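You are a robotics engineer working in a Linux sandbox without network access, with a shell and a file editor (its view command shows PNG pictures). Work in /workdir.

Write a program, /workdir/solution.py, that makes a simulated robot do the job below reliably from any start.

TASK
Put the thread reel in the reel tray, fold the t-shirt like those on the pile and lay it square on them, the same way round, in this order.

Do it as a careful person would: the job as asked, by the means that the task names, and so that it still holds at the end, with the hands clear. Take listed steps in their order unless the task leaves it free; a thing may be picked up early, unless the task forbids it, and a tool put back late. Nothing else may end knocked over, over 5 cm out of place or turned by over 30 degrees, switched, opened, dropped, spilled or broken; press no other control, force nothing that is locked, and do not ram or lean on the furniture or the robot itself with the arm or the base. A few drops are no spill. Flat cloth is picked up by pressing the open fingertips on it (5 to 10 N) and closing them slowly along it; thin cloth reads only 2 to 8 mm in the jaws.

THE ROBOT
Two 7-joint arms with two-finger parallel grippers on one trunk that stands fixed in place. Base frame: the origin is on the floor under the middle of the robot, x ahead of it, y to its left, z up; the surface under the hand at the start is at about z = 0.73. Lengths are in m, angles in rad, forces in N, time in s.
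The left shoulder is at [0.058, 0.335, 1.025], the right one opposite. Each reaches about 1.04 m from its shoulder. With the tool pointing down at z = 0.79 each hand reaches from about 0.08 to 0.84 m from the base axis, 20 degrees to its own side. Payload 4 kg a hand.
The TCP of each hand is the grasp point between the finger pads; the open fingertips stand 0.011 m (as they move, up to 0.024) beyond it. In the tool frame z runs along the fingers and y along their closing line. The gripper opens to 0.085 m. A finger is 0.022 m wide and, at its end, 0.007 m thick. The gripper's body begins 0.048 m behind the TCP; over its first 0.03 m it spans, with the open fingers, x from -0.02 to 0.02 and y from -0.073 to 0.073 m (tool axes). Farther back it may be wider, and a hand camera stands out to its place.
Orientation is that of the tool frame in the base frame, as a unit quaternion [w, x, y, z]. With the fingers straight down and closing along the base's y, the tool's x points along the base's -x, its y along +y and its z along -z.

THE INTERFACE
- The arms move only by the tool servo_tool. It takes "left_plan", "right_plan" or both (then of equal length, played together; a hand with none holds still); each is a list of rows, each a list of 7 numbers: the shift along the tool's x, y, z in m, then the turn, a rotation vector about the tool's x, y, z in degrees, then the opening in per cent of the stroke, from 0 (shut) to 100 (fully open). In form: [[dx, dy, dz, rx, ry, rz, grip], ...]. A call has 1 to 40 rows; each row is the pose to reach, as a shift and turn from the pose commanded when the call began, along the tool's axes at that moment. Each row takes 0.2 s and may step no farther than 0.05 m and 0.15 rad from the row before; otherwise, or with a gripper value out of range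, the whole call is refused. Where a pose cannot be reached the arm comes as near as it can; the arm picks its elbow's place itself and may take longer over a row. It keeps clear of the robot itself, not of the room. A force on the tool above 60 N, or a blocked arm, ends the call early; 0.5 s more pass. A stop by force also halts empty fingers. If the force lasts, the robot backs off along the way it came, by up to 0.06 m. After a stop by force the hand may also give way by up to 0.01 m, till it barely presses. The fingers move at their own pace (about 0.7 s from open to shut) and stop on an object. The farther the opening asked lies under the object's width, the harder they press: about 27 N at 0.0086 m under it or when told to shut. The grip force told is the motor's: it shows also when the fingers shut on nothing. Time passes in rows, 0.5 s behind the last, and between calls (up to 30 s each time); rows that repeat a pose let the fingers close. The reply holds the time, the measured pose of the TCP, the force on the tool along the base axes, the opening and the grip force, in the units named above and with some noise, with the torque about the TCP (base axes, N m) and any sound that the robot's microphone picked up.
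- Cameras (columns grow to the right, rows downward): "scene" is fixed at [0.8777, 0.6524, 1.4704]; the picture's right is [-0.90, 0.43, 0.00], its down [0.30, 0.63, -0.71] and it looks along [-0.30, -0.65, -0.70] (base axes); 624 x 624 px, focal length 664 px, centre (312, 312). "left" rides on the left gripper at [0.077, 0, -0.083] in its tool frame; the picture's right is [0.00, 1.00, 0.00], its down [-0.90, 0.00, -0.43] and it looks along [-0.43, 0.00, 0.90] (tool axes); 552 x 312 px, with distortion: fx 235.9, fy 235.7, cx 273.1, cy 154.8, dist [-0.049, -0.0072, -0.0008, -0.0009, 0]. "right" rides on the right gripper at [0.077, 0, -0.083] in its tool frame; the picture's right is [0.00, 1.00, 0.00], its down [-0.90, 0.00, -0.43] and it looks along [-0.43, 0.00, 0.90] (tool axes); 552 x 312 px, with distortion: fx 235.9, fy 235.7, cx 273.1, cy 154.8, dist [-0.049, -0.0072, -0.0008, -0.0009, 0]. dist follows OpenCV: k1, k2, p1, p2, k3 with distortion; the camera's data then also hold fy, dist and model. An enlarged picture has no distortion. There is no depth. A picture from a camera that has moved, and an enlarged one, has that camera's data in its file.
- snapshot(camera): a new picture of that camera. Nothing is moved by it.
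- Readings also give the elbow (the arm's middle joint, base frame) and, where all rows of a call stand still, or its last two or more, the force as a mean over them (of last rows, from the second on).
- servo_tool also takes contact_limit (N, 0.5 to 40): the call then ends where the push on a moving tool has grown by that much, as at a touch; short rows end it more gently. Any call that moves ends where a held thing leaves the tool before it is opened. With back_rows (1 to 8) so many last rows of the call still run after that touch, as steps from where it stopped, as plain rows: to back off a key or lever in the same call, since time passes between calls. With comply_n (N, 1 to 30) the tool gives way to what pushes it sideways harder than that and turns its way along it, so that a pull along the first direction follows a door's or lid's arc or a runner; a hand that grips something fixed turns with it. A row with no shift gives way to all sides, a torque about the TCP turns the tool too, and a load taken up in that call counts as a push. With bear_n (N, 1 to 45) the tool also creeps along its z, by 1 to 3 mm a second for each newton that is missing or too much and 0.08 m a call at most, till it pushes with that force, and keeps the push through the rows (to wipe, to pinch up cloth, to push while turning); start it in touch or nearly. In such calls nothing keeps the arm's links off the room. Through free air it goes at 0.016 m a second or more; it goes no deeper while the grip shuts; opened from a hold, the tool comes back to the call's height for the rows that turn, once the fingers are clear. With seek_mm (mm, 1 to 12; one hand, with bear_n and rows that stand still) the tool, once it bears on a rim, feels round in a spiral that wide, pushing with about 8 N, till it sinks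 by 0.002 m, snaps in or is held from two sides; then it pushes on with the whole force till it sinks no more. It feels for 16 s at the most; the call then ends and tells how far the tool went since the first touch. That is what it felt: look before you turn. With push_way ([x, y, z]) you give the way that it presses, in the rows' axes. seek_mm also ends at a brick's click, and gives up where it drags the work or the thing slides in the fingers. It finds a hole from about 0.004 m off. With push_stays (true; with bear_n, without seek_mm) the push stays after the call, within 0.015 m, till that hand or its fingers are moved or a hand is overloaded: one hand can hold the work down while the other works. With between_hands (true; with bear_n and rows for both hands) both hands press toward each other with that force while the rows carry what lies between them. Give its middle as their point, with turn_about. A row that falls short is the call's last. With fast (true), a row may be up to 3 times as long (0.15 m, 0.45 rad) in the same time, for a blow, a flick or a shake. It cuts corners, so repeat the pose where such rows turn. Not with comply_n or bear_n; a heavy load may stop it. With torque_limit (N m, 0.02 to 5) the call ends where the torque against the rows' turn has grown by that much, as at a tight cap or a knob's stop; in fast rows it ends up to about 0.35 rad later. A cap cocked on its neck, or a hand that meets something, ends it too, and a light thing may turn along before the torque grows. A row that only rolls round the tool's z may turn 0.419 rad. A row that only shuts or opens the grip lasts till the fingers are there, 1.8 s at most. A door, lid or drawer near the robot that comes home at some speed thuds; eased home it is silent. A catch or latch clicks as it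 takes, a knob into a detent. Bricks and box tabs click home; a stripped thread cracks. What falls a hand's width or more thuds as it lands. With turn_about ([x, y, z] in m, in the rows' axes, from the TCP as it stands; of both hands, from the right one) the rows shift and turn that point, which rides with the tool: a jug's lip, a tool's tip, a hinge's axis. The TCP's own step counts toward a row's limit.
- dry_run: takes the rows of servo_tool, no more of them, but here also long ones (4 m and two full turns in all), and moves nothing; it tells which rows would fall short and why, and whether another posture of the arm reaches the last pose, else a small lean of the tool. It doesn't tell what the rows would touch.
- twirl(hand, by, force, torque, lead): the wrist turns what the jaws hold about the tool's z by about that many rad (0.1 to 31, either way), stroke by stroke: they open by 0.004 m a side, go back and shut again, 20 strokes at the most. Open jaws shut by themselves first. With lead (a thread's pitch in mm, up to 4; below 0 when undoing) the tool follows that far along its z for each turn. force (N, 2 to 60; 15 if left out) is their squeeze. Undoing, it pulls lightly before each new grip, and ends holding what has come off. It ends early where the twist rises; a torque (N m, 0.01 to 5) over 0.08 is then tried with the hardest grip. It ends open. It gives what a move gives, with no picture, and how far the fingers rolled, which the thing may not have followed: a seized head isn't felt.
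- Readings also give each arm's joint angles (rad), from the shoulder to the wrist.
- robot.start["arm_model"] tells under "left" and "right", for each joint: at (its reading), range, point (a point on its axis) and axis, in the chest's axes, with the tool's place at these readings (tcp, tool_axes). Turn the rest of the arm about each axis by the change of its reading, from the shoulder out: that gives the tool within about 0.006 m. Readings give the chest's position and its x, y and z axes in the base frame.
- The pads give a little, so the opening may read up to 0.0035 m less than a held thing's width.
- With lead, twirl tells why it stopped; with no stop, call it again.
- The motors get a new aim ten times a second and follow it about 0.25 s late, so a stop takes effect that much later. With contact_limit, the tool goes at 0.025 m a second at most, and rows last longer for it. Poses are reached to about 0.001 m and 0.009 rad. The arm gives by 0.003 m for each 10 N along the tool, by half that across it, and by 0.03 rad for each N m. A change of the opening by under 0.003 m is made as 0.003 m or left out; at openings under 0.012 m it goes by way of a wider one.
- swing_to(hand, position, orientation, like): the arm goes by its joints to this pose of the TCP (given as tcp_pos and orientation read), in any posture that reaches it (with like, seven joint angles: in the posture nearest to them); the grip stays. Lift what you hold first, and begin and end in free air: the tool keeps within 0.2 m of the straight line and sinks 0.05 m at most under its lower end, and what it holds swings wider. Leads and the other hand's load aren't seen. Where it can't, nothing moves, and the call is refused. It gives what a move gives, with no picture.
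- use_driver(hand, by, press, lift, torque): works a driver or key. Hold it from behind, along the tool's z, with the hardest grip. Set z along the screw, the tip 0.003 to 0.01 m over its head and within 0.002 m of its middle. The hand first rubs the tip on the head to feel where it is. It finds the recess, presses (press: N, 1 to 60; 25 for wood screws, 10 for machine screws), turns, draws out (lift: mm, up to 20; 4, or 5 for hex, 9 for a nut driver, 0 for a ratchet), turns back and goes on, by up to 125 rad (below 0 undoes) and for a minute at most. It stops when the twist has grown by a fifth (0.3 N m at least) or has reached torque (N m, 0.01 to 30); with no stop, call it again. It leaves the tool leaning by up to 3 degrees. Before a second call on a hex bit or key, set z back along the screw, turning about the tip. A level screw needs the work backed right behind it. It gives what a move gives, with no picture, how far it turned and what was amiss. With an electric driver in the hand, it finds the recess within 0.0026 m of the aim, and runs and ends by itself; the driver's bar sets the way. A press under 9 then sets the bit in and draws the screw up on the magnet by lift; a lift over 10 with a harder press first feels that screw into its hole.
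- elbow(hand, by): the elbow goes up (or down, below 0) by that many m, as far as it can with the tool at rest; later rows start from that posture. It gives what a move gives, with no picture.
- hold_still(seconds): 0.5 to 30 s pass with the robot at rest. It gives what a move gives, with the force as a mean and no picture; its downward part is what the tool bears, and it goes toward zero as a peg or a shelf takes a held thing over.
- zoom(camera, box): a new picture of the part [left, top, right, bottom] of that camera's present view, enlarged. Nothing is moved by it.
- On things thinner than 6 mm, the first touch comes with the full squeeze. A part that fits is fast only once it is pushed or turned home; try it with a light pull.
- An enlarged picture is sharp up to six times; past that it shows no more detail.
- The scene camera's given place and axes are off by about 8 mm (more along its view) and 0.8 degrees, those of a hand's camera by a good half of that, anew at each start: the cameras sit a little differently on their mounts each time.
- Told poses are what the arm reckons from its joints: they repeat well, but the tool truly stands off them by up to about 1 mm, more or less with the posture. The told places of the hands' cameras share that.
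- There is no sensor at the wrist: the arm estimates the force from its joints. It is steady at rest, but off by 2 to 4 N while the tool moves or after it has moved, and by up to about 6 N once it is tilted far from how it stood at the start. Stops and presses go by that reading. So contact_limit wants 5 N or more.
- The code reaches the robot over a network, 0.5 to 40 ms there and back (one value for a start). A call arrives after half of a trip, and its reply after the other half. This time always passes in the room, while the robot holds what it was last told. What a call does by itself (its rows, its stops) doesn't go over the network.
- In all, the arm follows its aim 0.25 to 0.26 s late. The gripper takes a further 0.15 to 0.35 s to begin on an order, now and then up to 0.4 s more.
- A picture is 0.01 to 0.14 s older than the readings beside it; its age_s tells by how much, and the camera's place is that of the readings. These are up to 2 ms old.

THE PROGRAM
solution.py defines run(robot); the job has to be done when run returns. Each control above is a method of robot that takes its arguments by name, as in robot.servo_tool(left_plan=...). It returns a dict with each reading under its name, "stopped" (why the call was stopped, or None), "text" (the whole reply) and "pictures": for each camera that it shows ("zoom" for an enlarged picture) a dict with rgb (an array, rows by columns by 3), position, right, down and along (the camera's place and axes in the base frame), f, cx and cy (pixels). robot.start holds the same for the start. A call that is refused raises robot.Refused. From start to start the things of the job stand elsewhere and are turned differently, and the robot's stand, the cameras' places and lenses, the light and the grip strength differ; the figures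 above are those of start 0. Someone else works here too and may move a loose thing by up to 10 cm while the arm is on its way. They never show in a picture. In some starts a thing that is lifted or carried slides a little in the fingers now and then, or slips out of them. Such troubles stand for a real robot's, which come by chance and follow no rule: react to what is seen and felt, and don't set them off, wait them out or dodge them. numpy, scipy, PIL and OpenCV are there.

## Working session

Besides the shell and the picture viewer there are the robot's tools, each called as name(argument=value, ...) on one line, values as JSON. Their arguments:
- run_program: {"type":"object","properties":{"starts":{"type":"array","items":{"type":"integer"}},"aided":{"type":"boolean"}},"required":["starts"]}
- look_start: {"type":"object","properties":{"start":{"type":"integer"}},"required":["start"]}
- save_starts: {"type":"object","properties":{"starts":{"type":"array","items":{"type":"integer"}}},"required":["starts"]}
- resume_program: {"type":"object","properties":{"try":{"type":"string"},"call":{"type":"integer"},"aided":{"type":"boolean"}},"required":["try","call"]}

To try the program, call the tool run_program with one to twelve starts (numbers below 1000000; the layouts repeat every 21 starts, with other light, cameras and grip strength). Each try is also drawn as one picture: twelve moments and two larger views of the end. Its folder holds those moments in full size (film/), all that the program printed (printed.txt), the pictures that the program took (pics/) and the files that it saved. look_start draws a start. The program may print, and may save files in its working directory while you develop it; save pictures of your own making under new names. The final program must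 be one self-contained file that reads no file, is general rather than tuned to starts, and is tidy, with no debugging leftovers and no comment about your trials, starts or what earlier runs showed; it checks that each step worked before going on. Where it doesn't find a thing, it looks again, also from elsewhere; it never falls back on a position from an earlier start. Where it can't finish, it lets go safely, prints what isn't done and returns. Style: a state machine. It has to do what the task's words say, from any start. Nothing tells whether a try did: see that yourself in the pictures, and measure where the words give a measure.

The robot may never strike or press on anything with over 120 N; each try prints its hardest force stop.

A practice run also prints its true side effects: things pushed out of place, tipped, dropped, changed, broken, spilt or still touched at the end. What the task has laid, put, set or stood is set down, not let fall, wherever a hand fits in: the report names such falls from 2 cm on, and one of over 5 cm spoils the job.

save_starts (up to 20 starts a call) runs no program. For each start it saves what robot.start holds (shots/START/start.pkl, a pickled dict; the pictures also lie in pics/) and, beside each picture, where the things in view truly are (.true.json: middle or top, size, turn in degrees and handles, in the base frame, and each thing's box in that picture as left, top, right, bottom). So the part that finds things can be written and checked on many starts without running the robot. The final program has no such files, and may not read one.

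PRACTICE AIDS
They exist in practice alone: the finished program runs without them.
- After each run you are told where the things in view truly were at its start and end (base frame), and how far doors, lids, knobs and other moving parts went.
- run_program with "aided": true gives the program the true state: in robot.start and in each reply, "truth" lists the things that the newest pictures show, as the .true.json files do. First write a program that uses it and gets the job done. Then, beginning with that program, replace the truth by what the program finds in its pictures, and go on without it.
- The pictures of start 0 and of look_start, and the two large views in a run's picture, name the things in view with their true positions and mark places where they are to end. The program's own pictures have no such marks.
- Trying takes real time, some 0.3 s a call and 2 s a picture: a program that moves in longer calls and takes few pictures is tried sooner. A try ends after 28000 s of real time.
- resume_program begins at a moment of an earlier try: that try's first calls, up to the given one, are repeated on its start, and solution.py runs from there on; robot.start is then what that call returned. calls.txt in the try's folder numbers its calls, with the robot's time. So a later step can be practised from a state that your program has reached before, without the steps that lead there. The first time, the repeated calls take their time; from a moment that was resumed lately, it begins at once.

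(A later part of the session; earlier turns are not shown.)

View /workdir/pics/s.jpg

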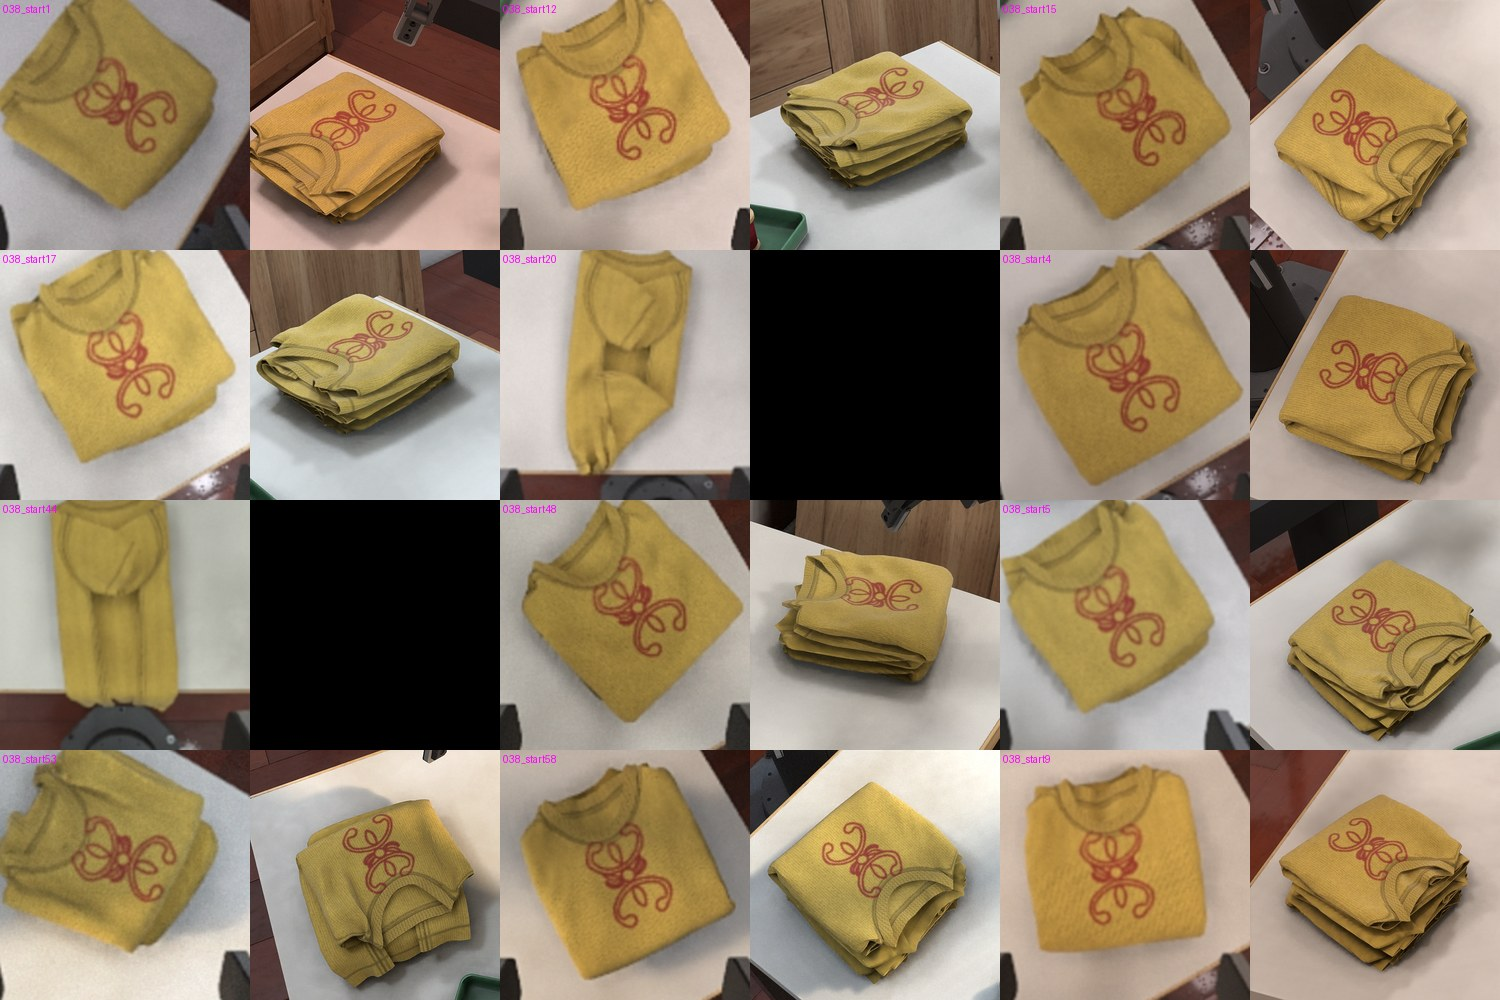

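```bash
cd /workdir/dev; wc -l p1_motion.py p2_vision.py p3_job.py; cat mk.sh; cat p3_job.py
```

```text
  294 p1_motion.py
  280 p2_vision.py
  541 p3_job.py
 1115 total
#!/bin/bash
cd /workdir/dev; cat "$@" > /workdir/solution.py; python3 -m py_compile /workdir/solution.py; date


# ---------------------------------------------------------------- the job

REEL_REACH = 0.9
REEL_GRIP = 0.018                 # the opening asked for round the reel
CARRY = 0.06
LIGHT_PRESS = 4                   # N
HELD_CLOTH = 0.0006               # the least that the jaws read on cloth
HELD_PACKET = 0.005               # and on a corner of the packet with all its layers
SLEEVE_PIN, HEM_PIN = (0.257, 0.194), (0.016, 0.1165)
LAY_TRIM = 2.5                    # the packet settles turned this much to the right of the hands' way
WHOLE_PRINT = 0.088               # the least share of a folded shirt's top that its print takes up
MOST_VISITS = 7


class State(Enum):
    SURVEY = auto()
    FIND_REEL = auto()
    GRASP_REEL = auto()
    PLACE_REEL = auto()
    CHECK_REEL = auto()
    CHECK_SIDES = auto()
    FOLD_SIDE = auto()
    FOLD_HEM = auto()
    CHECK_PACKET = auto()
    TURN_PACKET = auto()
    LIFT_PACKET = auto()
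    LAY_PACKET = auto()
    SMOOTH_TOP = auto()
    SQUARE_TOP = auto()
    CHECK_PILE = auto()
    GIVE_UP = auto()
    DONE = auto()


AFTER_MISHAP = {                  # any other state is simply tried again
    State.GRASP_REEL: State.FIND_REEL,
    State.PLACE_REEL: State.FIND_REEL,
    State.CHECK_REEL: State.FIND_REEL,
    State.FOLD_SIDE: State.CHECK_SIDES,
    State.FOLD_HEM: State.CHECK_SIDES,
    State.TURN_PACKET: State.CHECK_PACKET,
    State.LIFT_PACKET: State.CHECK_PACKET,
    State.LAY_PACKET: State.CHECK_PACKET,
    State.SMOOTH_TOP: State.CHECK_PILE,
    State.SQUARE_TOP: State.CHECK_PILE,
}
STEPS = ("put the reel in its tray", "fold the shirt", "lay the shirt square on the pile")


@dataclass(frozen=True, eq=False)
class Pinch:
    """A grip on cloth: one fingertip holds it down at `pin` while the other comes in along `inward`."""
    pin: np.ndarray
    inward: np.ndarray
    yaw: float
    lean: np.ndarray
    opening: float

    def pose(self, opening, height):
        """The hand at this opening, with its lower fingertip this high above the pin."""
        pose = Pose(self.pin, self.yaw, self.lean, opening)
        across, closing, fingers = pose.rotation().T
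        shift = -closing * np.sign(closing @ self.inward) * opening / 2
        shift[2] = height + abs(closing[2]) * (opening / 2 + 0.007) + abs(across[2]) * 0.011
        return pose.shifted(shift + fingers * 1.7 * opening ** 2)       # open fingers are shorter


@dataclass(frozen=True)
class Abreast:
    """Two shut hands that hold an edge side by side, `v` from its middle, their wrists leaning apart."""
    v: float
    yaw: float
    apart: float

    def pose(self, hand, frame, u, height, pitch):
        side = SIDE[hand]
        lean = pitch * direction(frame.heading) - self.apart * side * direction(frame.heading + 90)
        return Pose(frame.at(u, self.v * side, height), frame.heading + self.yaw * side, lean, 0.0)

    def ways(self, frame, stations):
        """For both hands, the poses at stations given as u, height and pitch."""
        return {hand: [self.pose(hand, frame, *station) for station in stations] for hand in HANDS}


def reach(hand, xy):
    return np.linalg.norm(np.asarray(xy)[:2] - SHOULDER[hand][:2])


def open_hand(frame, height):
    """The open hand, fingers straight down, this high above a frame's origin and turned with it."""
    return Pose(frame.at(0, 0, height), frame.heading, 0 * UP, STROKE)


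def reel_pose(hand, xy, height, lean, opening):
    """The hand leaning away from its shoulder, with its grasp point this high above a place."""
    outward = bearing(point(xy, 0) - SHOULDER[hand])
    pose = Pose(point(xy, TABLE + height), outward + 180 * SIDE[hand], direction(outward) * lean, opening)
    return pose.shifted(pose.rotation()[:, 2] * TCP_TO_TIP)


class Job:
    def __init__(self, robot):
        self.robot = robot
        self.arms = Arms(robot)
        self.visits = Counter()
        self.steps_done = 0
        self.mount = {hand: np.zeros(6) for hand in HANDS}
        self.shirt = self.pile = self.packet = None
        self.reel = self.tray = None
        self.upright = True
        self.carrier = self.relay = self.lean = None
        self.side = self.pins = None
        self.folded = ()
        self.tucks = 0
        self.corners = None
        self.pile_print = self.offset = None

    # ------------------------------------------------------------ looking

    def view(self, hand, reply=None):
        picture = (reply or self.robot.snapshot(camera=hand))["pictures"][hand]
        return View(picture, hand, (*self.arms.measured(hand), self.arms.opening(hand)), self.mount[hand])

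    def look(self, xy, height):
        """A picture from above a place."""
        hand = "left" if xy[1] > 0.2 else "right"
        self.arms.park(OTHER[hand])
        self.arms.rise([hand], CLEAR)
        for each in filter(self.arms.wound_up, HANDS):
            self.arms.unwind(each)
        self.arms.move({hand: [looking_down(hand, xy, height)]}, rest=1)
        return self.view(hand)

    def note_reel(self, view):
        """Books the reel's place if the view shows it."""
        for upright, finder in ((True, find_upright_reel), (False, find_lying_reel)):
            place = finder(view)
            if place is not None:
                self.reel, self.upright = place, upright
                return True
        return False

    def measure(self, finder, xy, name):
        """The whole blob of a thing near a place, seen from straight above it."""
        for height in (0.33, 0.42, 0.33, 0.42):
            blob = finder(self.look(xy, height))
            if blob and blob.whole and np.linalg.norm(blob.centre - xy) < 0.03:
                return blob
            xy = blob.centre if blob else xy + [0.05, 0]
        raise Mishap(f"the {name} was not found")

    # ------------------------------------------------------------ survey

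    def survey(self):
        """Finds everything, and learns from the shirt's outline how the hands' cameras sit."""
        again = self.visits[State.SURVEY] - 1
        views = [self.view(hand, None if again else self.robot.start) for hand in HANDS]
        self.arms.rise(HANDS, CLEAR)
        x = 0.643 + 0.03 * again * (-1) ** again
        self.arms.move({hand: [looking_down(hand, (x, 0.21 * SIDE[hand]), 0.42)] for hand in HANDS}, rest=1)
        views += [self.view(hand) for hand in HANDS]
        shirt, _, share = fit_shape(views, shirt_shape(), calibrate=True)
        if share < 0.85:
            raise Mishap("no flat shirt was made out")
        self.shirt = shirt
        self.mount = {view.hand: view.mount for view in views}
        for view in views:
            self.note_reel(view)
            tray, pile = find_tray(view), find_pile(view)
            if tray and (tray.whole or self.tray is None):
                self.tray = tray.centre
            if pile and (pile.whole or self.pile is None):
                self.pile = fit_box(pile)
        if self.tray is None or self.pile is None:
            raise Mishap("the tray or the pile was not found")
        return State.FIND_REEL if self.reel is None else State.GRASP_REEL

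    # ------------------------------------------------------------ the reel

    def find_reel(self):
        places = [] if self.reel is None else [self.reel]
        places += [np.array([x, y]) for y in (0.3, 0.0, -0.28) for x in (0.47, 0.72)]
        for place in places:
            if self.note_reel(self.look(place, 0.36)):
                return State.CHECK_REEL if np.linalg.norm(self.reel - self.tray) < 0.06 else State.GRASP_REEL
        raise Mishap("the reel was not found")

    def grasp_height(self):
        return 0.034 if self.upright else 0.03

    def plan_trip(self):
        """Picks the hand and its lean. Where no hand reaches both ends, the reel changes hands on the table."""
        self.carrier = min(HANDS, key=lambda hand: max(reach(hand, self.reel), reach(hand, self.tray)))
        self.relay = None
        if max(reach(self.carrier, self.reel), reach(self.carrier, self.tray)) > REEL_REACH:
            self.carrier = min(HANDS, key=lambda hand: reach(hand, self.reel))
            self.relay = self.shirt.at(0.11, 0.2 * SIDE[self.carrier])[:2]
        ends = [self.reel, self.tray if self.relay is None else self.relay]
        self.lean = 38.0
        for end in sorted(ends, key=lambda end: reach(self.carrier, end)):
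            pose = reel_pose(self.carrier, end, self.grasp_height(), self.lean, STROKE)
            self.lean = np.linalg.norm(pose.within_reach(self.carrier).lean)

    def over_reel(self, xy, lift, opening):
        return reel_pose(self.carrier, xy, self.grasp_height() + lift, self.lean, opening)

    def holds_reel(self):
        return 0.02 < self.arms.opening(self.carrier) < 0.056

    def grasp_reel(self):
        arms = self.arms
        for _ in range(4):
            self.plan_trip()
            hand, aimed = self.carrier, self.reel
            arms.park(OTHER[hand], work_y=aimed[1])
            arms.move({hand: [self.over_reel(aimed, lift, STROKE) for lift in (0.11, 0.06)]}, rest=1)
            if not self.note_reel(self.view(hand)):
                return State.FIND_REEL
            if np.linalg.norm(self.reel - aimed) < 0.012:
                break
        else:
            raise Mishap("the reel's place is not steady")
        arms.move({hand: [self.over_reel(self.reel, lift, 0.07) for lift in (0.04, 0.0)]}, step=0.015)
        arms.set_opening([hand], REEL_GRIP, rest=2)
        if not self.holds_reel():
            raise Mishap("the fingers missed the reel")
        arms.move({hand: [self.over_reel(self.reel, CARRY, REEL_GRIP)]}, step=0.02)
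        return State.PLACE_REEL

    def sight_tray(self):
        """Carries the reel up to the tray, and measures the tray from there."""
        hand = self.carrier
        for lift in (CARRY, CARRY, 0.14, 0.14, 0.22):
            outward = direction(bearing(point(self.tray, 0) - SHOULDER[hand]))[:2]
            self.arms.move({hand: [self.over_reel(self.tray - (0.06 + lift) * outward, lift, REEL_GRIP)]},
                           step=0.03, rest=1)
            tray = find_tray(self.view(hand))
            if tray:
                self.tray = tray.centre
                if tray.whole:
                    return
        raise Mishap("the tray was not found")

    def place_reel(self):
        arms, hand = self.arms, self.carrier
        if self.relay is None:
            self.sight_tray()
        place = self.tray if self.relay is None else self.relay
        arms.move({hand: [self.over_reel(place, lift, REEL_GRIP) for lift in (CARRY, 0.03)]}, step=0.03)
        self.reel = place
        if not self.holds_reel():
            raise Mishap("the reel slipped from the fingers")
        arms.set_down(hand, self.over_reel(place, -0.006, REEL_GRIP))
        arms.set_opening([hand], arms.opening(hand) + 0.02, rest=2)
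        arms.rise([hand], CLEAR)
        return State.CHECK_REEL if self.relay is None else State.GRASP_REEL

    def check_reel(self):
        tray = self.measure(find_tray, self.tray, "tray")
        self.tray = tray.centre
        if not self.note_reel(tray.view):
            return State.FIND_REEL
        if np.abs(fit_box(tray).frame.local(self.reel)).max() > 0.04:
            return State.GRASP_REEL
        self.steps_done = 1
        return State.CHECK_SIDES

    # ------------------------------------------------------------ handling cloth

    def pinch(self, pinches, least=HELD_CLOTH):
        """Presses the open fingertips on the cloth and shuts them slowly along it."""
        arms = self.arms
        arms.move({hand: [grip.pose(grip.opening, height) for height in (0.07, 0.035, 0.008)]
                   for hand, grip in pinches.items()})
        bearing_down = {"bear_n": 7.5}
        if len(pinches) == 1:
            (hand,) = pinches
            bearing_down["push_way"] = (arms.aim[hand][1].T @ -UP).tolist()
        arms.play({hand: [arms.pose[hand]] * 7 for hand in pinches}, **bearing_down)
        rows = {}
        for hand, grip in pinches.items():
            start = grip.pose(grip.opening, 0).tip
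            openings = [*np.linspace(grip.opening, 0, 9)[1:], 0, 0]
            rows[hand] = [replace(arms.pose[hand].shifted(grip.pose(max(opening, least + 0.003), 0).tip - start),
                                  opening=opening) for opening in openings]
        arms.play(rows, **bearing_down)
        self.check_hold(pinches, least)

    def pinch_abreast(self, hold, frame, pitch, opening, height=0.0, least=HELD_CLOTH):
        """Pinches the edge at a frame's origin, after turning the hands while they are far apart."""
        self.arms.move({hand: [replace(hold.pose(hand, frame, 0, 0.16, pitch), opening=opening)
                               .shifted(0.1 * direction(90 * SIDE[hand]))] for hand in HANDS})
        poses = {hand: hold.pose(hand, frame, 0, height, pitch) for hand in HANDS}
        self.pinch({hand: Pinch(pose.tip, direction(frame.heading), pose.yaw, pose.lean, opening)
                    for hand, pose in poses.items()}, least)

    def check_hold(self, hands, least=HELD_CLOTH):
        if min(self.arms.opening(hand) for hand in hands) < least:
            raise Mishap("a hand has no good hold on the cloth")

    def turn_over(self, arcs):
        """Carries a pinched edge along an arc. If one hand loses it, the other follows to where it falls."""
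        try:
            self.arms.move(arcs, step=0.02)
        except Slip:
            gaps = sum(np.linalg.norm([pose.tip - self.arms.pose[hand].tip for pose in arc], axis=1)
                       for hand, arc in arcs.items())
            way = 1 if gaps[-1] < gaps[0] else -1
            self.arms.move({hand: arc[gaps.argmin()::way] for hand, arc in arcs.items()}, step=0.02)
            if way < 0:
                raise

    def let_go(self, hands, opening, stroke):
        """Opens a little and strokes the pinched edge flat on the way out."""
        arms = self.arms
        arms.set_opening(hands, opening, rest=0)
        arms.move({hand: [arms.pose[hand].shifted(stroke), arms.pose[hand].shifted(stroke + 0.03 * UP)]
                   for hand in hands}, step=0.012)
        arms.rise(hands, CLEAR)

    def press(self, frame, floor=0.0):
        """Sets the right hand's open fingertips lightly on the cloth at a frame's origin."""
        arms = self.arms
        arms.move({"right": [open_hand(frame, floor + 0.11)]}, turn=8)
        arms.move({"right": [open_hand(frame, floor)]})
        arms.play({"right": [arms.pose["right"]] * 5}, bear_n=LIGHT_PRESS)

    def slide(self, frames):
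        """Slides the cloth under the pressing fingertips through these frames, and lifts off."""
        height = self.arms.pose["right"].tip[2] - TABLE
        self.arms.play({"right": [open_hand(frame, height) for frame in frames]}, bear_n=LIGHT_PRESS)
        self.arms.rise(["right"], CLEAR)

    # ------------------------------------------------------------ folding

    def check_sides(self):
        """Tells from the shirt's outline which side is still to fold, and where to take it."""
        again = self.visits[State.CHECK_SIDES] - 1
        view = self.look(self.shirt.at(0.162 + 0.003 * again * (-1) ** again, 0)[:2], 0.43)
        fits = {folded: fit_shape([view], shirt_shape(folded)) for folded in ((), (-1,), (-1, 1))}
        self.folded = max(fits, key=lambda folded: fits[folded][2])
        shirt, blobs, share = fits[self.folded]
        if share < 0.6:
            raise Mishap("the shirt's outline was not made out")
        self.shirt = shirt
        u, v = shirt.local(np.vstack([blob.edge() for blob in blobs])).T
        for self.side in (-1, 1):
            far = "left" if self.side > 0 else "right"
            if self.side not in self.folded:
                self.pins = {hand: pin for hand, pin in ((far, SLEEVE_PIN), (OTHER[far], HEM_PIN))
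                             if not view.shows_bare(shirt.at(pin[0], self.side * pin[1]))}
                return State.FOLD_SIDE
            overhang = self.side * v - half_width(u)
            if overhang.max() > 0.04 and self.tucks < 3:
                outermost = overhang > overhang.max() - 0.003
                pin = max(u[outermost].mean(), HEM_PIN[0]), self.side * v[outermost].mean() - 0.017
                self.pins = {far if pin[0] > 0.12 else OTHER[far]: pin}
                self.tucks += 1
                return State.FOLD_SIDE
        return State.FOLD_HEM

    def fold_side(self):
        """One hand takes the sleeve, the other the hem's corner, and they turn the side over together."""
        shirt, side, pins = self.shirt, self.side, self.pins
        if not pins:
            raise Mishap("the side of the shirt was not made out")
        inward = direction(shirt.heading - 90 * side)
        yaw = {hand: shirt.heading + 180 * SIDE[hand] for hand in pins}
        for hand, (u, v) in pins.items():
            if OTHER[hand] not in pins:
                self.arms.park(OTHER[hand], work_y=shirt.at(u, side * v)[1])
        self.pinch({hand: Pinch(shirt.at(u, side * v), inward, yaw[hand], 3 * inward, 0.032)
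                    for hand, (u, v) in pins.items()})

        def on_arc(hand, angle):
            u, v = pins[hand]
            line = half_width(u) + (0.007 if u > 0.12 else -0.003 if self.folded else 0.002)
            along, up = (v - line) * direction(angle)[:2]
            lean = -20 * np.clip((angle - 60) / 120, 0, 1) * inward
            return Pose(shirt.at(u, side * (line + along), max(0.004 + 0.85 * up, 0.016)), yaw[hand], lean, 0.0)

        self.turn_over({hand: [on_arc(hand, angle) for angle in (15, 45, 70, 90, 110, 135, 160, 180)]
                        for hand in pins})
        self.let_go(pins, 0.016, 0.028 * inward)
        return State.CHECK_SIDES

    def fold_hem(self):
        """Both hands take the hem, draw the shirt within easy reach and lay the hem just short of the neck.

        The hem gains on the collar later, when the packet is turned over.
        """
        hold, start, span = Abreast(0.052, 240, 9), self.shirt.moved(0.02), 0.282
        self.pinch_abreast(hold, start, 4, 0.036, height=0.006)
        draw = np.clip(start.x - 0.3, 0.02, 0.12)
        self.arms.move(hold.ways(start, [(0, 0.02, 0), (-draw, 0.02, 0)]), step=0.015)

        def on_arc(angle):
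            along, up = span / 2 * direction(angle)[:2]
            return span / 2 - along - draw, max(0.85 * up, 0.024), -20 * np.clip((angle - 60) / 120, 0, 1)

        self.turn_over(hold.ways(start, [on_arc(angle) for angle in (25, 50, 70, 90, 110, 130, 150, 165, 180)]))
        self.packet = Box(self.shirt.moved(0.26 - draw), 0.165, 0.16)
        self.let_go(HANDS, 0.018, 0.025 * direction(start.heading) + 0.004 * UP)
        return State.CHECK_PACKET

    # ------------------------------------------------------------ onto the pile

    def check_packet(self):
        """Measures the pile and the packet. The packet's frame points from its fold to its collar."""
        pile = self.measure(find_pile, self.pile.centre, "pile")
        self.pile, self.pile_print = fit_box(pile), print_middle(pile, PILE_TOP)
        near = self.packet.centre
        blob = self.measure(lambda view: find_packet(view, near), near, "folded shirt")
        packet = squared_to_fold(fit_box(blob, self.packet.frame.heading), blob)
        if max(abs(packet.length - self.pile.length), abs(packet.width - self.pile.width)) > 0.05:
            raise Mishap("the folded shirt is not like those on the pile")
        self.packet, self.steps_done = packet, 2
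        return State.LIFT_PACKET if abs(wrapped(packet.frame.heading - 180)) < 15 else State.TURN_PACKET

    def turn_packet(self):
        """Presses two fingertips on the packet near its fold and slides it round, till the fold lies far."""
        start = replace(self.packet.frame, heading=wrapped(self.packet.frame.heading + 90) - 90)
        goal = Frame(0.55, max(0.0, self.pile.frame.y + 0.235, self.tray[1] + 0.15), -180.0)
        places = np.linspace([start.x, start.y], [goal.x, goal.y],
                             int(np.hypot(goal.x - start.x, goal.y - start.y) / 0.012) + 2)
        turn = 1.03 * (goal.heading - start.heading)          # the cloth lags a little
        headings = start.heading + np.linspace(0, turn, int(abs(turn) / 7.3) + 2)
        frames = [Frame(x, y, start.heading) for x, y in places] + [replace(goal, heading=h) for h in headings]
        frames = [frame.moved(0.03 - self.packet.length / 2) for frame in frames]
        self.press(frames[0])
        self.packet = replace(self.packet, frame=goal)
        self.slide(frames)
        return State.CHECK_PACKET

    def lift_packet(self):
        """Pinches all layers at both shoulders, so that nothing can open, and lifts the packet till it hangs."""
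        end = self.packet.frame.moved(self.packet.length / 2 - 0.038)
        end = replace(end, heading=wrapped(end.heading + 180))
        hold = Abreast(self.packet.width / 2 - 0.023, 220, 17)
        self.pinch_abreast(hold, end, 14, 0.053, least=HELD_PACKET)
        self.corners = replace(hold, v=hold.v + 0.004)
        arc = [(0.1 * (1 - direction(angle)[0]), 0.008 + 0.148 * direction(angle)[1], 14 - angle / 9)
               for angle in (10, 30, 50, 70, 90)]
        self.arms.move(self.corners.ways(end, arc + [(0.08, 0.21, -5)]), step=0.02)
        self.check_hold(HANDS)
        return State.LAY_PACKET

    def lay_packet(self):
        """Brushes the hanging fold over the pile's near edge and draws the packet on till it lies.

        The collar end is then still rolled back under the fingers. It unrolls as they rise ahead.
        """
        pile, pitch = replace(self.pile.frame, heading=self.pile.frame.heading + LAY_TRIM), 5
        near, end = -self.pile.length / 2 - 0.02, self.packet.length / 2 - 0.067
        self.arms.move(self.corners.ways(pile, [(near - 0.05, 0.21, pitch)]), step=0.02, rest=2)
        self.check_hold(HANDS)
        way = [(near - 0.05, 0.152), (near, 0.142), (near + 0.05, 0.123),
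               (end - 0.03, 0.102), (end - 0.011, 0.08), (end, 0.066)]
        self.arms.move(self.corners.ways(pile, [(u, height, pitch) for u, height in way]), step=0.012)
        self.check_hold(HANDS)
        self.let_go(HANDS, 0.028, 0.054 * direction(pile.heading) + 0.034 * UP)
        return State.SMOOTH_TOP

    def on_pile(self, u):
        """The right hand's frame this far from the pile's middle toward its collars."""
        return replace(self.pile.frame.moved(u), heading=self.pile.frame.heading - 180)

    def smooth_top(self):
        """Sweeps two fingertips just over the pile, to turn down what is rolled back, and pats the shoulders."""
        sweep = [(-0.045, 0.14), (-0.045, 0.063), (0.08, 0.07), (0.09, 0.12)]
        pat = [(0.055, 0.11), (0.055, 0.044), (0.055, 0.043), (0.055, 0.11)]
        over, *way = (open_hand(self.on_pile(u), height) for u, height in sweep + pat)
        self.arms.park("left")
        self.arms.move({"right": [over]})
        self.arms.move({"right": way}, step=0.012)
        return State.CHECK_PILE

    def square_top(self):
        """Draws the shirt along the pile by its leading end, till its print lies over the one below."""
        shift = -np.clip(self.offset, -0.03, 0.03)
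        start = 0.035 * np.sign(shift)
        self.press(self.on_pile(start), PILE_TOP)
        self.slide([self.on_pile(start + shift * share) for share in (0, 0.2, 0.4, 0.6, 0.8, 1, 1)])
        return State.CHECK_PILE

    def check_pile(self):
        """The whole print has to show on top, over the one below, with nothing standing out from the pile."""
        blob = self.measure(lambda view: find_pile(view, STACK_HEIGHT), self.pile.centre, "pile")
        self.offset = (print_middle(blob, STACK_TOP) - self.pile_print) @ direction(self.pile.frame.heading)[:2]
        whole = print_share(blob) > WHOLE_PRINT
        if not whole and self.offset < 0.015 and self.visits[State.SMOOTH_TOP] < 3:
            return State.SMOOTH_TOP
        if abs(self.offset) > 0.008 and self.visits[State.SQUARE_TOP] < 3:
            return State.SQUARE_TOP
        overhang = np.abs(self.pile.frame.local(blob.edge())) - self.pile.corners().max(axis=0)
        neat = whole and abs(self.offset) < 0.02 and np.percentile(overhang.max(axis=1), 97) < 0.027
        return State.DONE if neat else State.GIVE_UP

    # ------------------------------------------------------------ the state machine

    def withdraw(self):
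        """Sets down whatever a hand holds, lets go of it and parks both arms."""
        arms = self.arms
        arms.wait()
        for hand in HANDS:
            pose = arms.pose[hand]
            if pose.opening < 0.02 and arms.opening(hand) > pose.opening + HELD_CLOTH and arms.push(hand) < 4:
                with suppress(Mishap):
                    arms.set_down(hand, pose.shifted(UP * (TABLE + 0.01 - pose.tip[2])))
        with suppress(Mishap):
            arms.move({hand: [replace(arms.pose[hand], opening=min(arms.opening(hand) + 0.02, STROKE))]
                       for hand in HANDS}, rest=1)
        for hand in HANDS:
            with suppress(Mishap):
                arms.rise([hand], CLEAR + 0.03)
        for hand in sorted(HANDS, key=lambda hand: -SIDE[hand] * arms.pose[hand].tip[1]):
            with suppress(Mishap):
                arms.unwind(hand)

    def give_up(self):
        self.withdraw()
        print("Not done:", "; ".join(STEPS[self.steps_done:]))
        return State.DONE

    def run(self, state=State.SURVEY):
        while state is not State.DONE:
            self.visits[state] += 1
            if self.visits[state] > MOST_VISITS:
                state = State.GIVE_UP
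            try:
                state = getattr(self, state.name.lower())()
            except Mishap as mishap:
                print(f"{state.name}: {mishap}")
                self.withdraw()
                state = AFTER_MISHAP.get(state, state)


def run(robot):
    Job(robot).run()
```

```bash
cd /workdir/dev; cat p1_motion.py
```

```text
"""Put the thread reel in its tray, fold the t-shirt and lay it square on the pile.

The shirt lies face down. Both hands fold its sides in and its hem up to the collar. One hand
slides the packet half round; then both take it by its shoulders and turn it over onto the pile.
Lengths are in m and angles in degrees, in the base frame.
"""
from collections import Counter
from contextlib import suppress
from dataclasses import dataclass, replace
from enum import Enum, auto

import cv2
import numpy as np
from scipy.optimize import least_squares
from scipy.spatial.transform import Rotation

HANDS = ("left", "right")
SIDE = {"left": 1, "right": -1}
OTHER = {"left": "right", "right": "left"}
SHOULDER = {hand: np.array([0.058, 0.335 * SIDE[hand], 1.025]) for hand in HANDS}
FINGERS_DOWN = np.diag([-1.0, 1.0, -1.0])
UP = np.array([0.0, 0.0, 1.0])
TABLE = 0.73
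CLEAR = TABLE + 0.11              # fingertips this high pass over everything
STROKE = 0.085
TCP_TO_TIP = 0.024
WRIST_TO_TIP = 0.334
WRIST_RANGE = (0.27, 0.705)       # distances from the shoulder that keep the elbow off its stops
UPPER_ARM = 0.42
EVERYDAY_POSTURE = [0.0, 0.3, 0.0, 1.95, 0.0, 0.9, 0.0]
CAMERA_FROM_TIP = np.array([0.077, 0.0, -0.083 - TCP_TO_TIP])
CAMERA_TILT = 25.4
MOUNT_SPREAD = np.array([0.003, 0.003, 0.007, 0.4, 0.4, 0.4])    # how far a camera may sit off
HALF_SHIRT = np.array([(0.0, 0.1335), (0.206, 0.1335), (0.19, 0.1725), (0.266, 0.218),
                       (0.332, 0.088), (0.353, 0.046), (0.341, 0.02)])      # from the hem's middle
HALF_STRIP = (0.07, 0.08)         # at the hem and at the shoulders
CLOTH_HEIGHT = 0.004
PACKET_HEIGHT = 0.016
PILE_HEIGHT, PILE_TOP = 0.034, 0.04         # where the pile is widest, and its top
STACK_HEIGHT, STACK_TOP = 0.052, 0.064      # the same with the shirt on it
TRAY_RIM = 0.021
REEL_RADIUS, REEL_HEIGHT = 0.016, 0.042
MAP_STEP = 0.002                  # MAP holds x and y of the cells in which things are looked for
MAP = np.dstack(np.meshgrid(np.arange(0.2, 0.95, MAP_STEP), np.arange(-0.55, 0.6, MAP_STEP), indexing="ij"))


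class Mishap(Exception):
    """A step did not go as planned."""


class Slip(Mishap):
    """What a hand held has left its fingers."""


# ---------------------------------------------------------------- geometry

def direction(angle):
    """The level unit vector at this angle from the base's x."""
    return np.array([np.cos(np.radians(angle)), np.sin(np.radians(angle)), 0.0])


def bearing(vector):
    return np.degrees(np.arctan2(vector[1], vector[0]))


def wrapped(angle):
    return (angle + 180.0) % 360.0 - 180.0


def point(xy, z):
    return np.array([xy[0], xy[1], z])


@dataclass(frozen=True)
class Frame:
    """Axes on the table: u runs along the heading, v to the left of it."""
    x: float
    y: float
    heading: float

    def at(self, u, v, height=0.0):
        origin = np.array([self.x, self.y, TABLE + height])
        return origin + u * direction(self.heading) + v * direction(self.heading + 90)

    def local(self, points):
        axes = np.array([direction(self.heading)[:2], direction(self.heading + 90)[:2]])
        return (np.asarray(points)[..., :2] - [self.x, self.y]) @ axes.T

    def moved(self, u, v=0.0):
        return Frame(*self.at(u, v)[:2], self.heading)


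@dataclass(frozen=True, eq=False)
class Pose:
    """A hand: the point between its shut fingertips, and its opening.

    The fingers point down, are turned by yaw and then lean by the level vector `lean`.
    """
    tip: np.ndarray
    yaw: float
    lean: np.ndarray
    opening: float

    def rotation(self):
        leaning = Rotation.from_rotvec(np.cross(self.lean, UP), degrees=True)
        return (leaning * Rotation.from_euler("z", self.yaw, degrees=True)).as_matrix() @ FINGERS_DOWN

    def wrist(self):
        return self.tip - self.rotation()[:, 2] * WRIST_TO_TIP

    def shifted(self, shift):
        return replace(self, tip=self.tip + shift)

    def blended(self, other, share):
        return Pose(self.tip + (other.tip - self.tip) * share,
                    self.yaw + (other.yaw - self.yaw) * share,
                    self.lean + (other.lean - self.lean) * share,
                    self.opening + (other.opening - self.opening) * share)

    def within_reach(self, hand):
        """The same pose, leaning as much more or less as the arm's length asks for."""
        outward = direction(bearing(self.tip - SHOULDER[hand]))
        pose = self
        for _ in range(120):
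            span = np.linalg.norm(pose.wrist() - SHOULDER[hand])
            excess = span - np.clip(span, *WRIST_RANGE)
            if abs(excess) < 3e-4 or np.linalg.norm(pose.lean) > 60:
                break
            pose = replace(pose, lean=pose.lean + outward * np.clip(excess * 150, -5, 5))
        return pose


def looking_down(hand, xy, height):
    """The pose in which the hand's camera sees a place from above, clear of the fingers.

    Near the robot the hand turns aside: an upper arm that passes the vertical may flip over.
    """
    for heading in (0, 30 * SIDE[hand], 60 * SIDE[hand]):
        camera = point(xy, TABLE + height) - 0.15 * height * direction(heading)
        pose = Pose(camera, heading + 180 * SIDE[hand], direction(heading) * CAMERA_TILT, STROKE)
        pose = pose.shifted(-pose.rotation() @ CAMERA_FROM_TIP)
        if np.linalg.norm(pose.wrist() - SHOULDER[hand] - UPPER_ARM * UP) > 0.36:
            break
    return pose


def parked(hand, work_y=0.0):
    """Where an idle hand waits: further out if the other one is to work at a y on this hand's side."""
    x, y = (0.3, 0.64) if SIDE[hand] * work_y > 0.15 else (0.42, 0.39)
    return Pose(np.array([x, y * SIDE[hand], TABLE + 0.22]), 180 * SIDE[hand], 0 * UP, STROKE)


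# ---------------------------------------------------------------- motion

class Arms:
    """Turns poses in the base frame into the rows of servo_tool, and checks that they were reached."""

    def __init__(self, robot):
        self.robot = robot
        self.reading = robot.start
        self.aim = {}                       # the pose last commanded, as (position, rotation)
        self.pose = {}
        self.unsure = set()                 # hands whose aim was last read while they were loaded
        for hand in HANDS:                  # the last joint tells on which turn the wrist stands
            yaw = SIDE[hand] * (150 - np.degrees(self.reading[hand + "_joint angles"][6]))
            self._adopt_reading(hand, Pose(UP, yaw, UP, self.opening(hand)))

    def opening(self, hand):
        return self.reading[hand + "_opening"]

    def push(self, hand):
        return self.reading[hand + "_contact_force"][2]

    def measured(self, hand):
        w, x, y, z = self.reading[hand + "_orientation"]
        return np.array(self.reading[hand + "_tcp_pos"]), Rotation.from_quat([x, y, z, w]).as_matrix()

    def _adopt_reading(self, hand, like):
        position, rotation = self.aim[hand] = self.measured(hand)
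        fingers = rotation[:, 2]
        lean = direction(bearing(fingers)) * np.degrees(np.arccos(np.clip(-fingers[2], -1, 1)))
        upright = Rotation.from_rotvec(-np.cross(lean, UP), degrees=True).as_matrix() @ rotation
        yaw = like.yaw + wrapped(bearing(-upright[:, 0]) - like.yaw)
        self.pose[hand] = Pose(position + fingers * TCP_TO_TIP, yaw, lean, like.opening)

    def move(self, ways, step=0.04, turn=7.0, rest=0, **options):
        """Takes each hand through its list of poses, in rows of at most `step` and `turn`."""
        rows = {hand: [] for hand in ways}
        now = {hand: self.pose[hand] for hand in ways}
        for index in range(max(map(len, ways.values()))):
            goal = {hand: way[min(index, len(way) - 1)] for hand, way in ways.items()}
            count = max(self._rows_needed(hand, now[hand], goal[hand], step, turn) for hand in ways)
            for hand in ways:
                rows[hand] += [now[hand].blended(goal[hand], (i + 1) / count) for i in range(count)]
            now = goal
        self.play({hand: poses + poses[-1:] * rest for hand, poses in rows.items()}, **options)

    @staticmethod
    def _rows_needed(hand, start, goal, step, turn):
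        samples = [start.blended(goal, share).within_reach(hand) for share in np.linspace(0, 1, 5)]
        rate = max(np.hypot(b.yaw - a.yaw, np.linalg.norm(b.lean - a.lean))
                   for a, b in zip(samples, samples[1:])) * 4
        return max(1, int(np.ceil(max(np.linalg.norm(goal.tip - start.tip) / step, rate / turn))))

    def play(self, rows, **options):
        """Plays one row for each pose. A touch ends it early only where contact_limit is given."""
        for first in range(0, max(map(len, rows.values())), 40):
            part = {hand: poses[first:first + 40] for hand, poses in rows.items()}
            plans = {hand + "_plan": self._plan(hand, poses) for hand, poses in part.items()}
            try:
                self.reading = self.robot.servo_tool(**plans, **options)
            except self.robot.Refused as refusal:
                for hand in part:
                    self._adopt_reading(hand, self.pose[hand])
                raise Mishap(f"a move was refused: {refusal}") from None
            stopped = self.reading["stopped"]
            loaded = bool(stopped) or "bear_n" in options
            misses = [self._settle(hand, poses[-1], loaded) for hand, poses in part.items()]
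            if stopped and "contact_limit" in options:
                return
            if stopped:
                raise (Slip if "left the tool" in stopped else Mishap)(f"a move was stopped: {stopped}")
            if not loaded and max(misses) > 0.012:
                raise Mishap("a hand did not get to its place")

    def _plan(self, hand, poses):
        origin, axes = self.aim[hand]
        plan = []
        for pose in poses:
            rotation = pose.within_reach(hand).rotation()
            position = pose.tip - rotation[:, 2] * TCP_TO_TIP
            turn = Rotation.from_matrix(axes.T @ rotation).as_rotvec(degrees=True)
            grip = np.clip(pose.opening / STROKE * 100, 0, 100)
            plan.append([float(value) for value in (*axes.T @ (position - origin), *turn, grip)])
            self.aim[hand] = position, rotation
        return plan

    def _settle(self, hand, goal, loaded):
        """Books where the hand has ended and returns how far that is from its aim."""
        miss = np.linalg.norm(self.measured(hand)[0] - self.aim[hand][0])
        self.pose[hand] = goal
        if loaded or miss > 0.004 or hand in self.unsure:
            self._adopt_reading(hand, goal)
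            self.unsure.discard(hand)
        if loaded:
            self.unsure.add(hand)
        return miss

    def wait(self):
        """Lets the arms and the fingers come to rest."""
        self.reading = self.robot.hold_still(seconds=1.0)

    def set_opening(self, hands, opening, rest=1):
        self.move({hand: [replace(self.pose[hand], opening=opening)] for hand in hands}, rest=rest)

    def set_down(self, hand, lowest):
        """Lowers the hand till it feels a touch. One high above `lowest` counts when it is felt again."""
        for _ in range(3):
            before = self.pose[hand].tip[2]
            self.move({hand: [lowest]}, step=0.005, contact_limit=6)
            after = self.pose[hand].tip[2]
            if before - after < 0.004 or after - lowest.tip[2] < 0.016:
                return

    def rise(self, hands, height):
        """Straight up till the fingertips are at least this high."""
        low = {hand: [self.pose[hand].shifted(UP * (height - self.pose[hand].tip[2]))]
               for hand in hands if self.pose[hand].tip[2] < height - 0.005}
        if low:
            self.move(low)

    def park(self, hand, work_y=0.0):
        pose = parked(hand, work_y)
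        if np.linalg.norm(self.pose[hand].tip - pose.tip) > 0.01:
            self.rise(HANDS, CLEAR)
            self.move({hand: [pose]})

    def wound_up(self, hand):
        """Whether the upper arm or the forearm has rolled so far that it would be in the other arm's way."""
        joints = self.reading[hand + "_joint angles"]
        return max(abs(joints[2]), abs(joints[4])) > 1.45

    def unwind(self, hand):
        """Parks the arm by its joints, in its everyday posture."""
        self.rise([hand], CLEAR + 0.04)
        pose = parked(hand)
        x, y, z, w = Rotation.from_matrix(pose.rotation()).as_quat()
        try:
            self.reading = self.robot.swing_to(hand=hand, position=(pose.tip + TCP_TO_TIP * UP).tolist(),
                                               orientation=[float(q) for q in (w, x, y, z)], like=EVERYDAY_POSTURE)
        except self.robot.Refused:
            self.park(hand)
        else:
            self._adopt_reading(hand, replace(pose, opening=self.opening(hand)))
```

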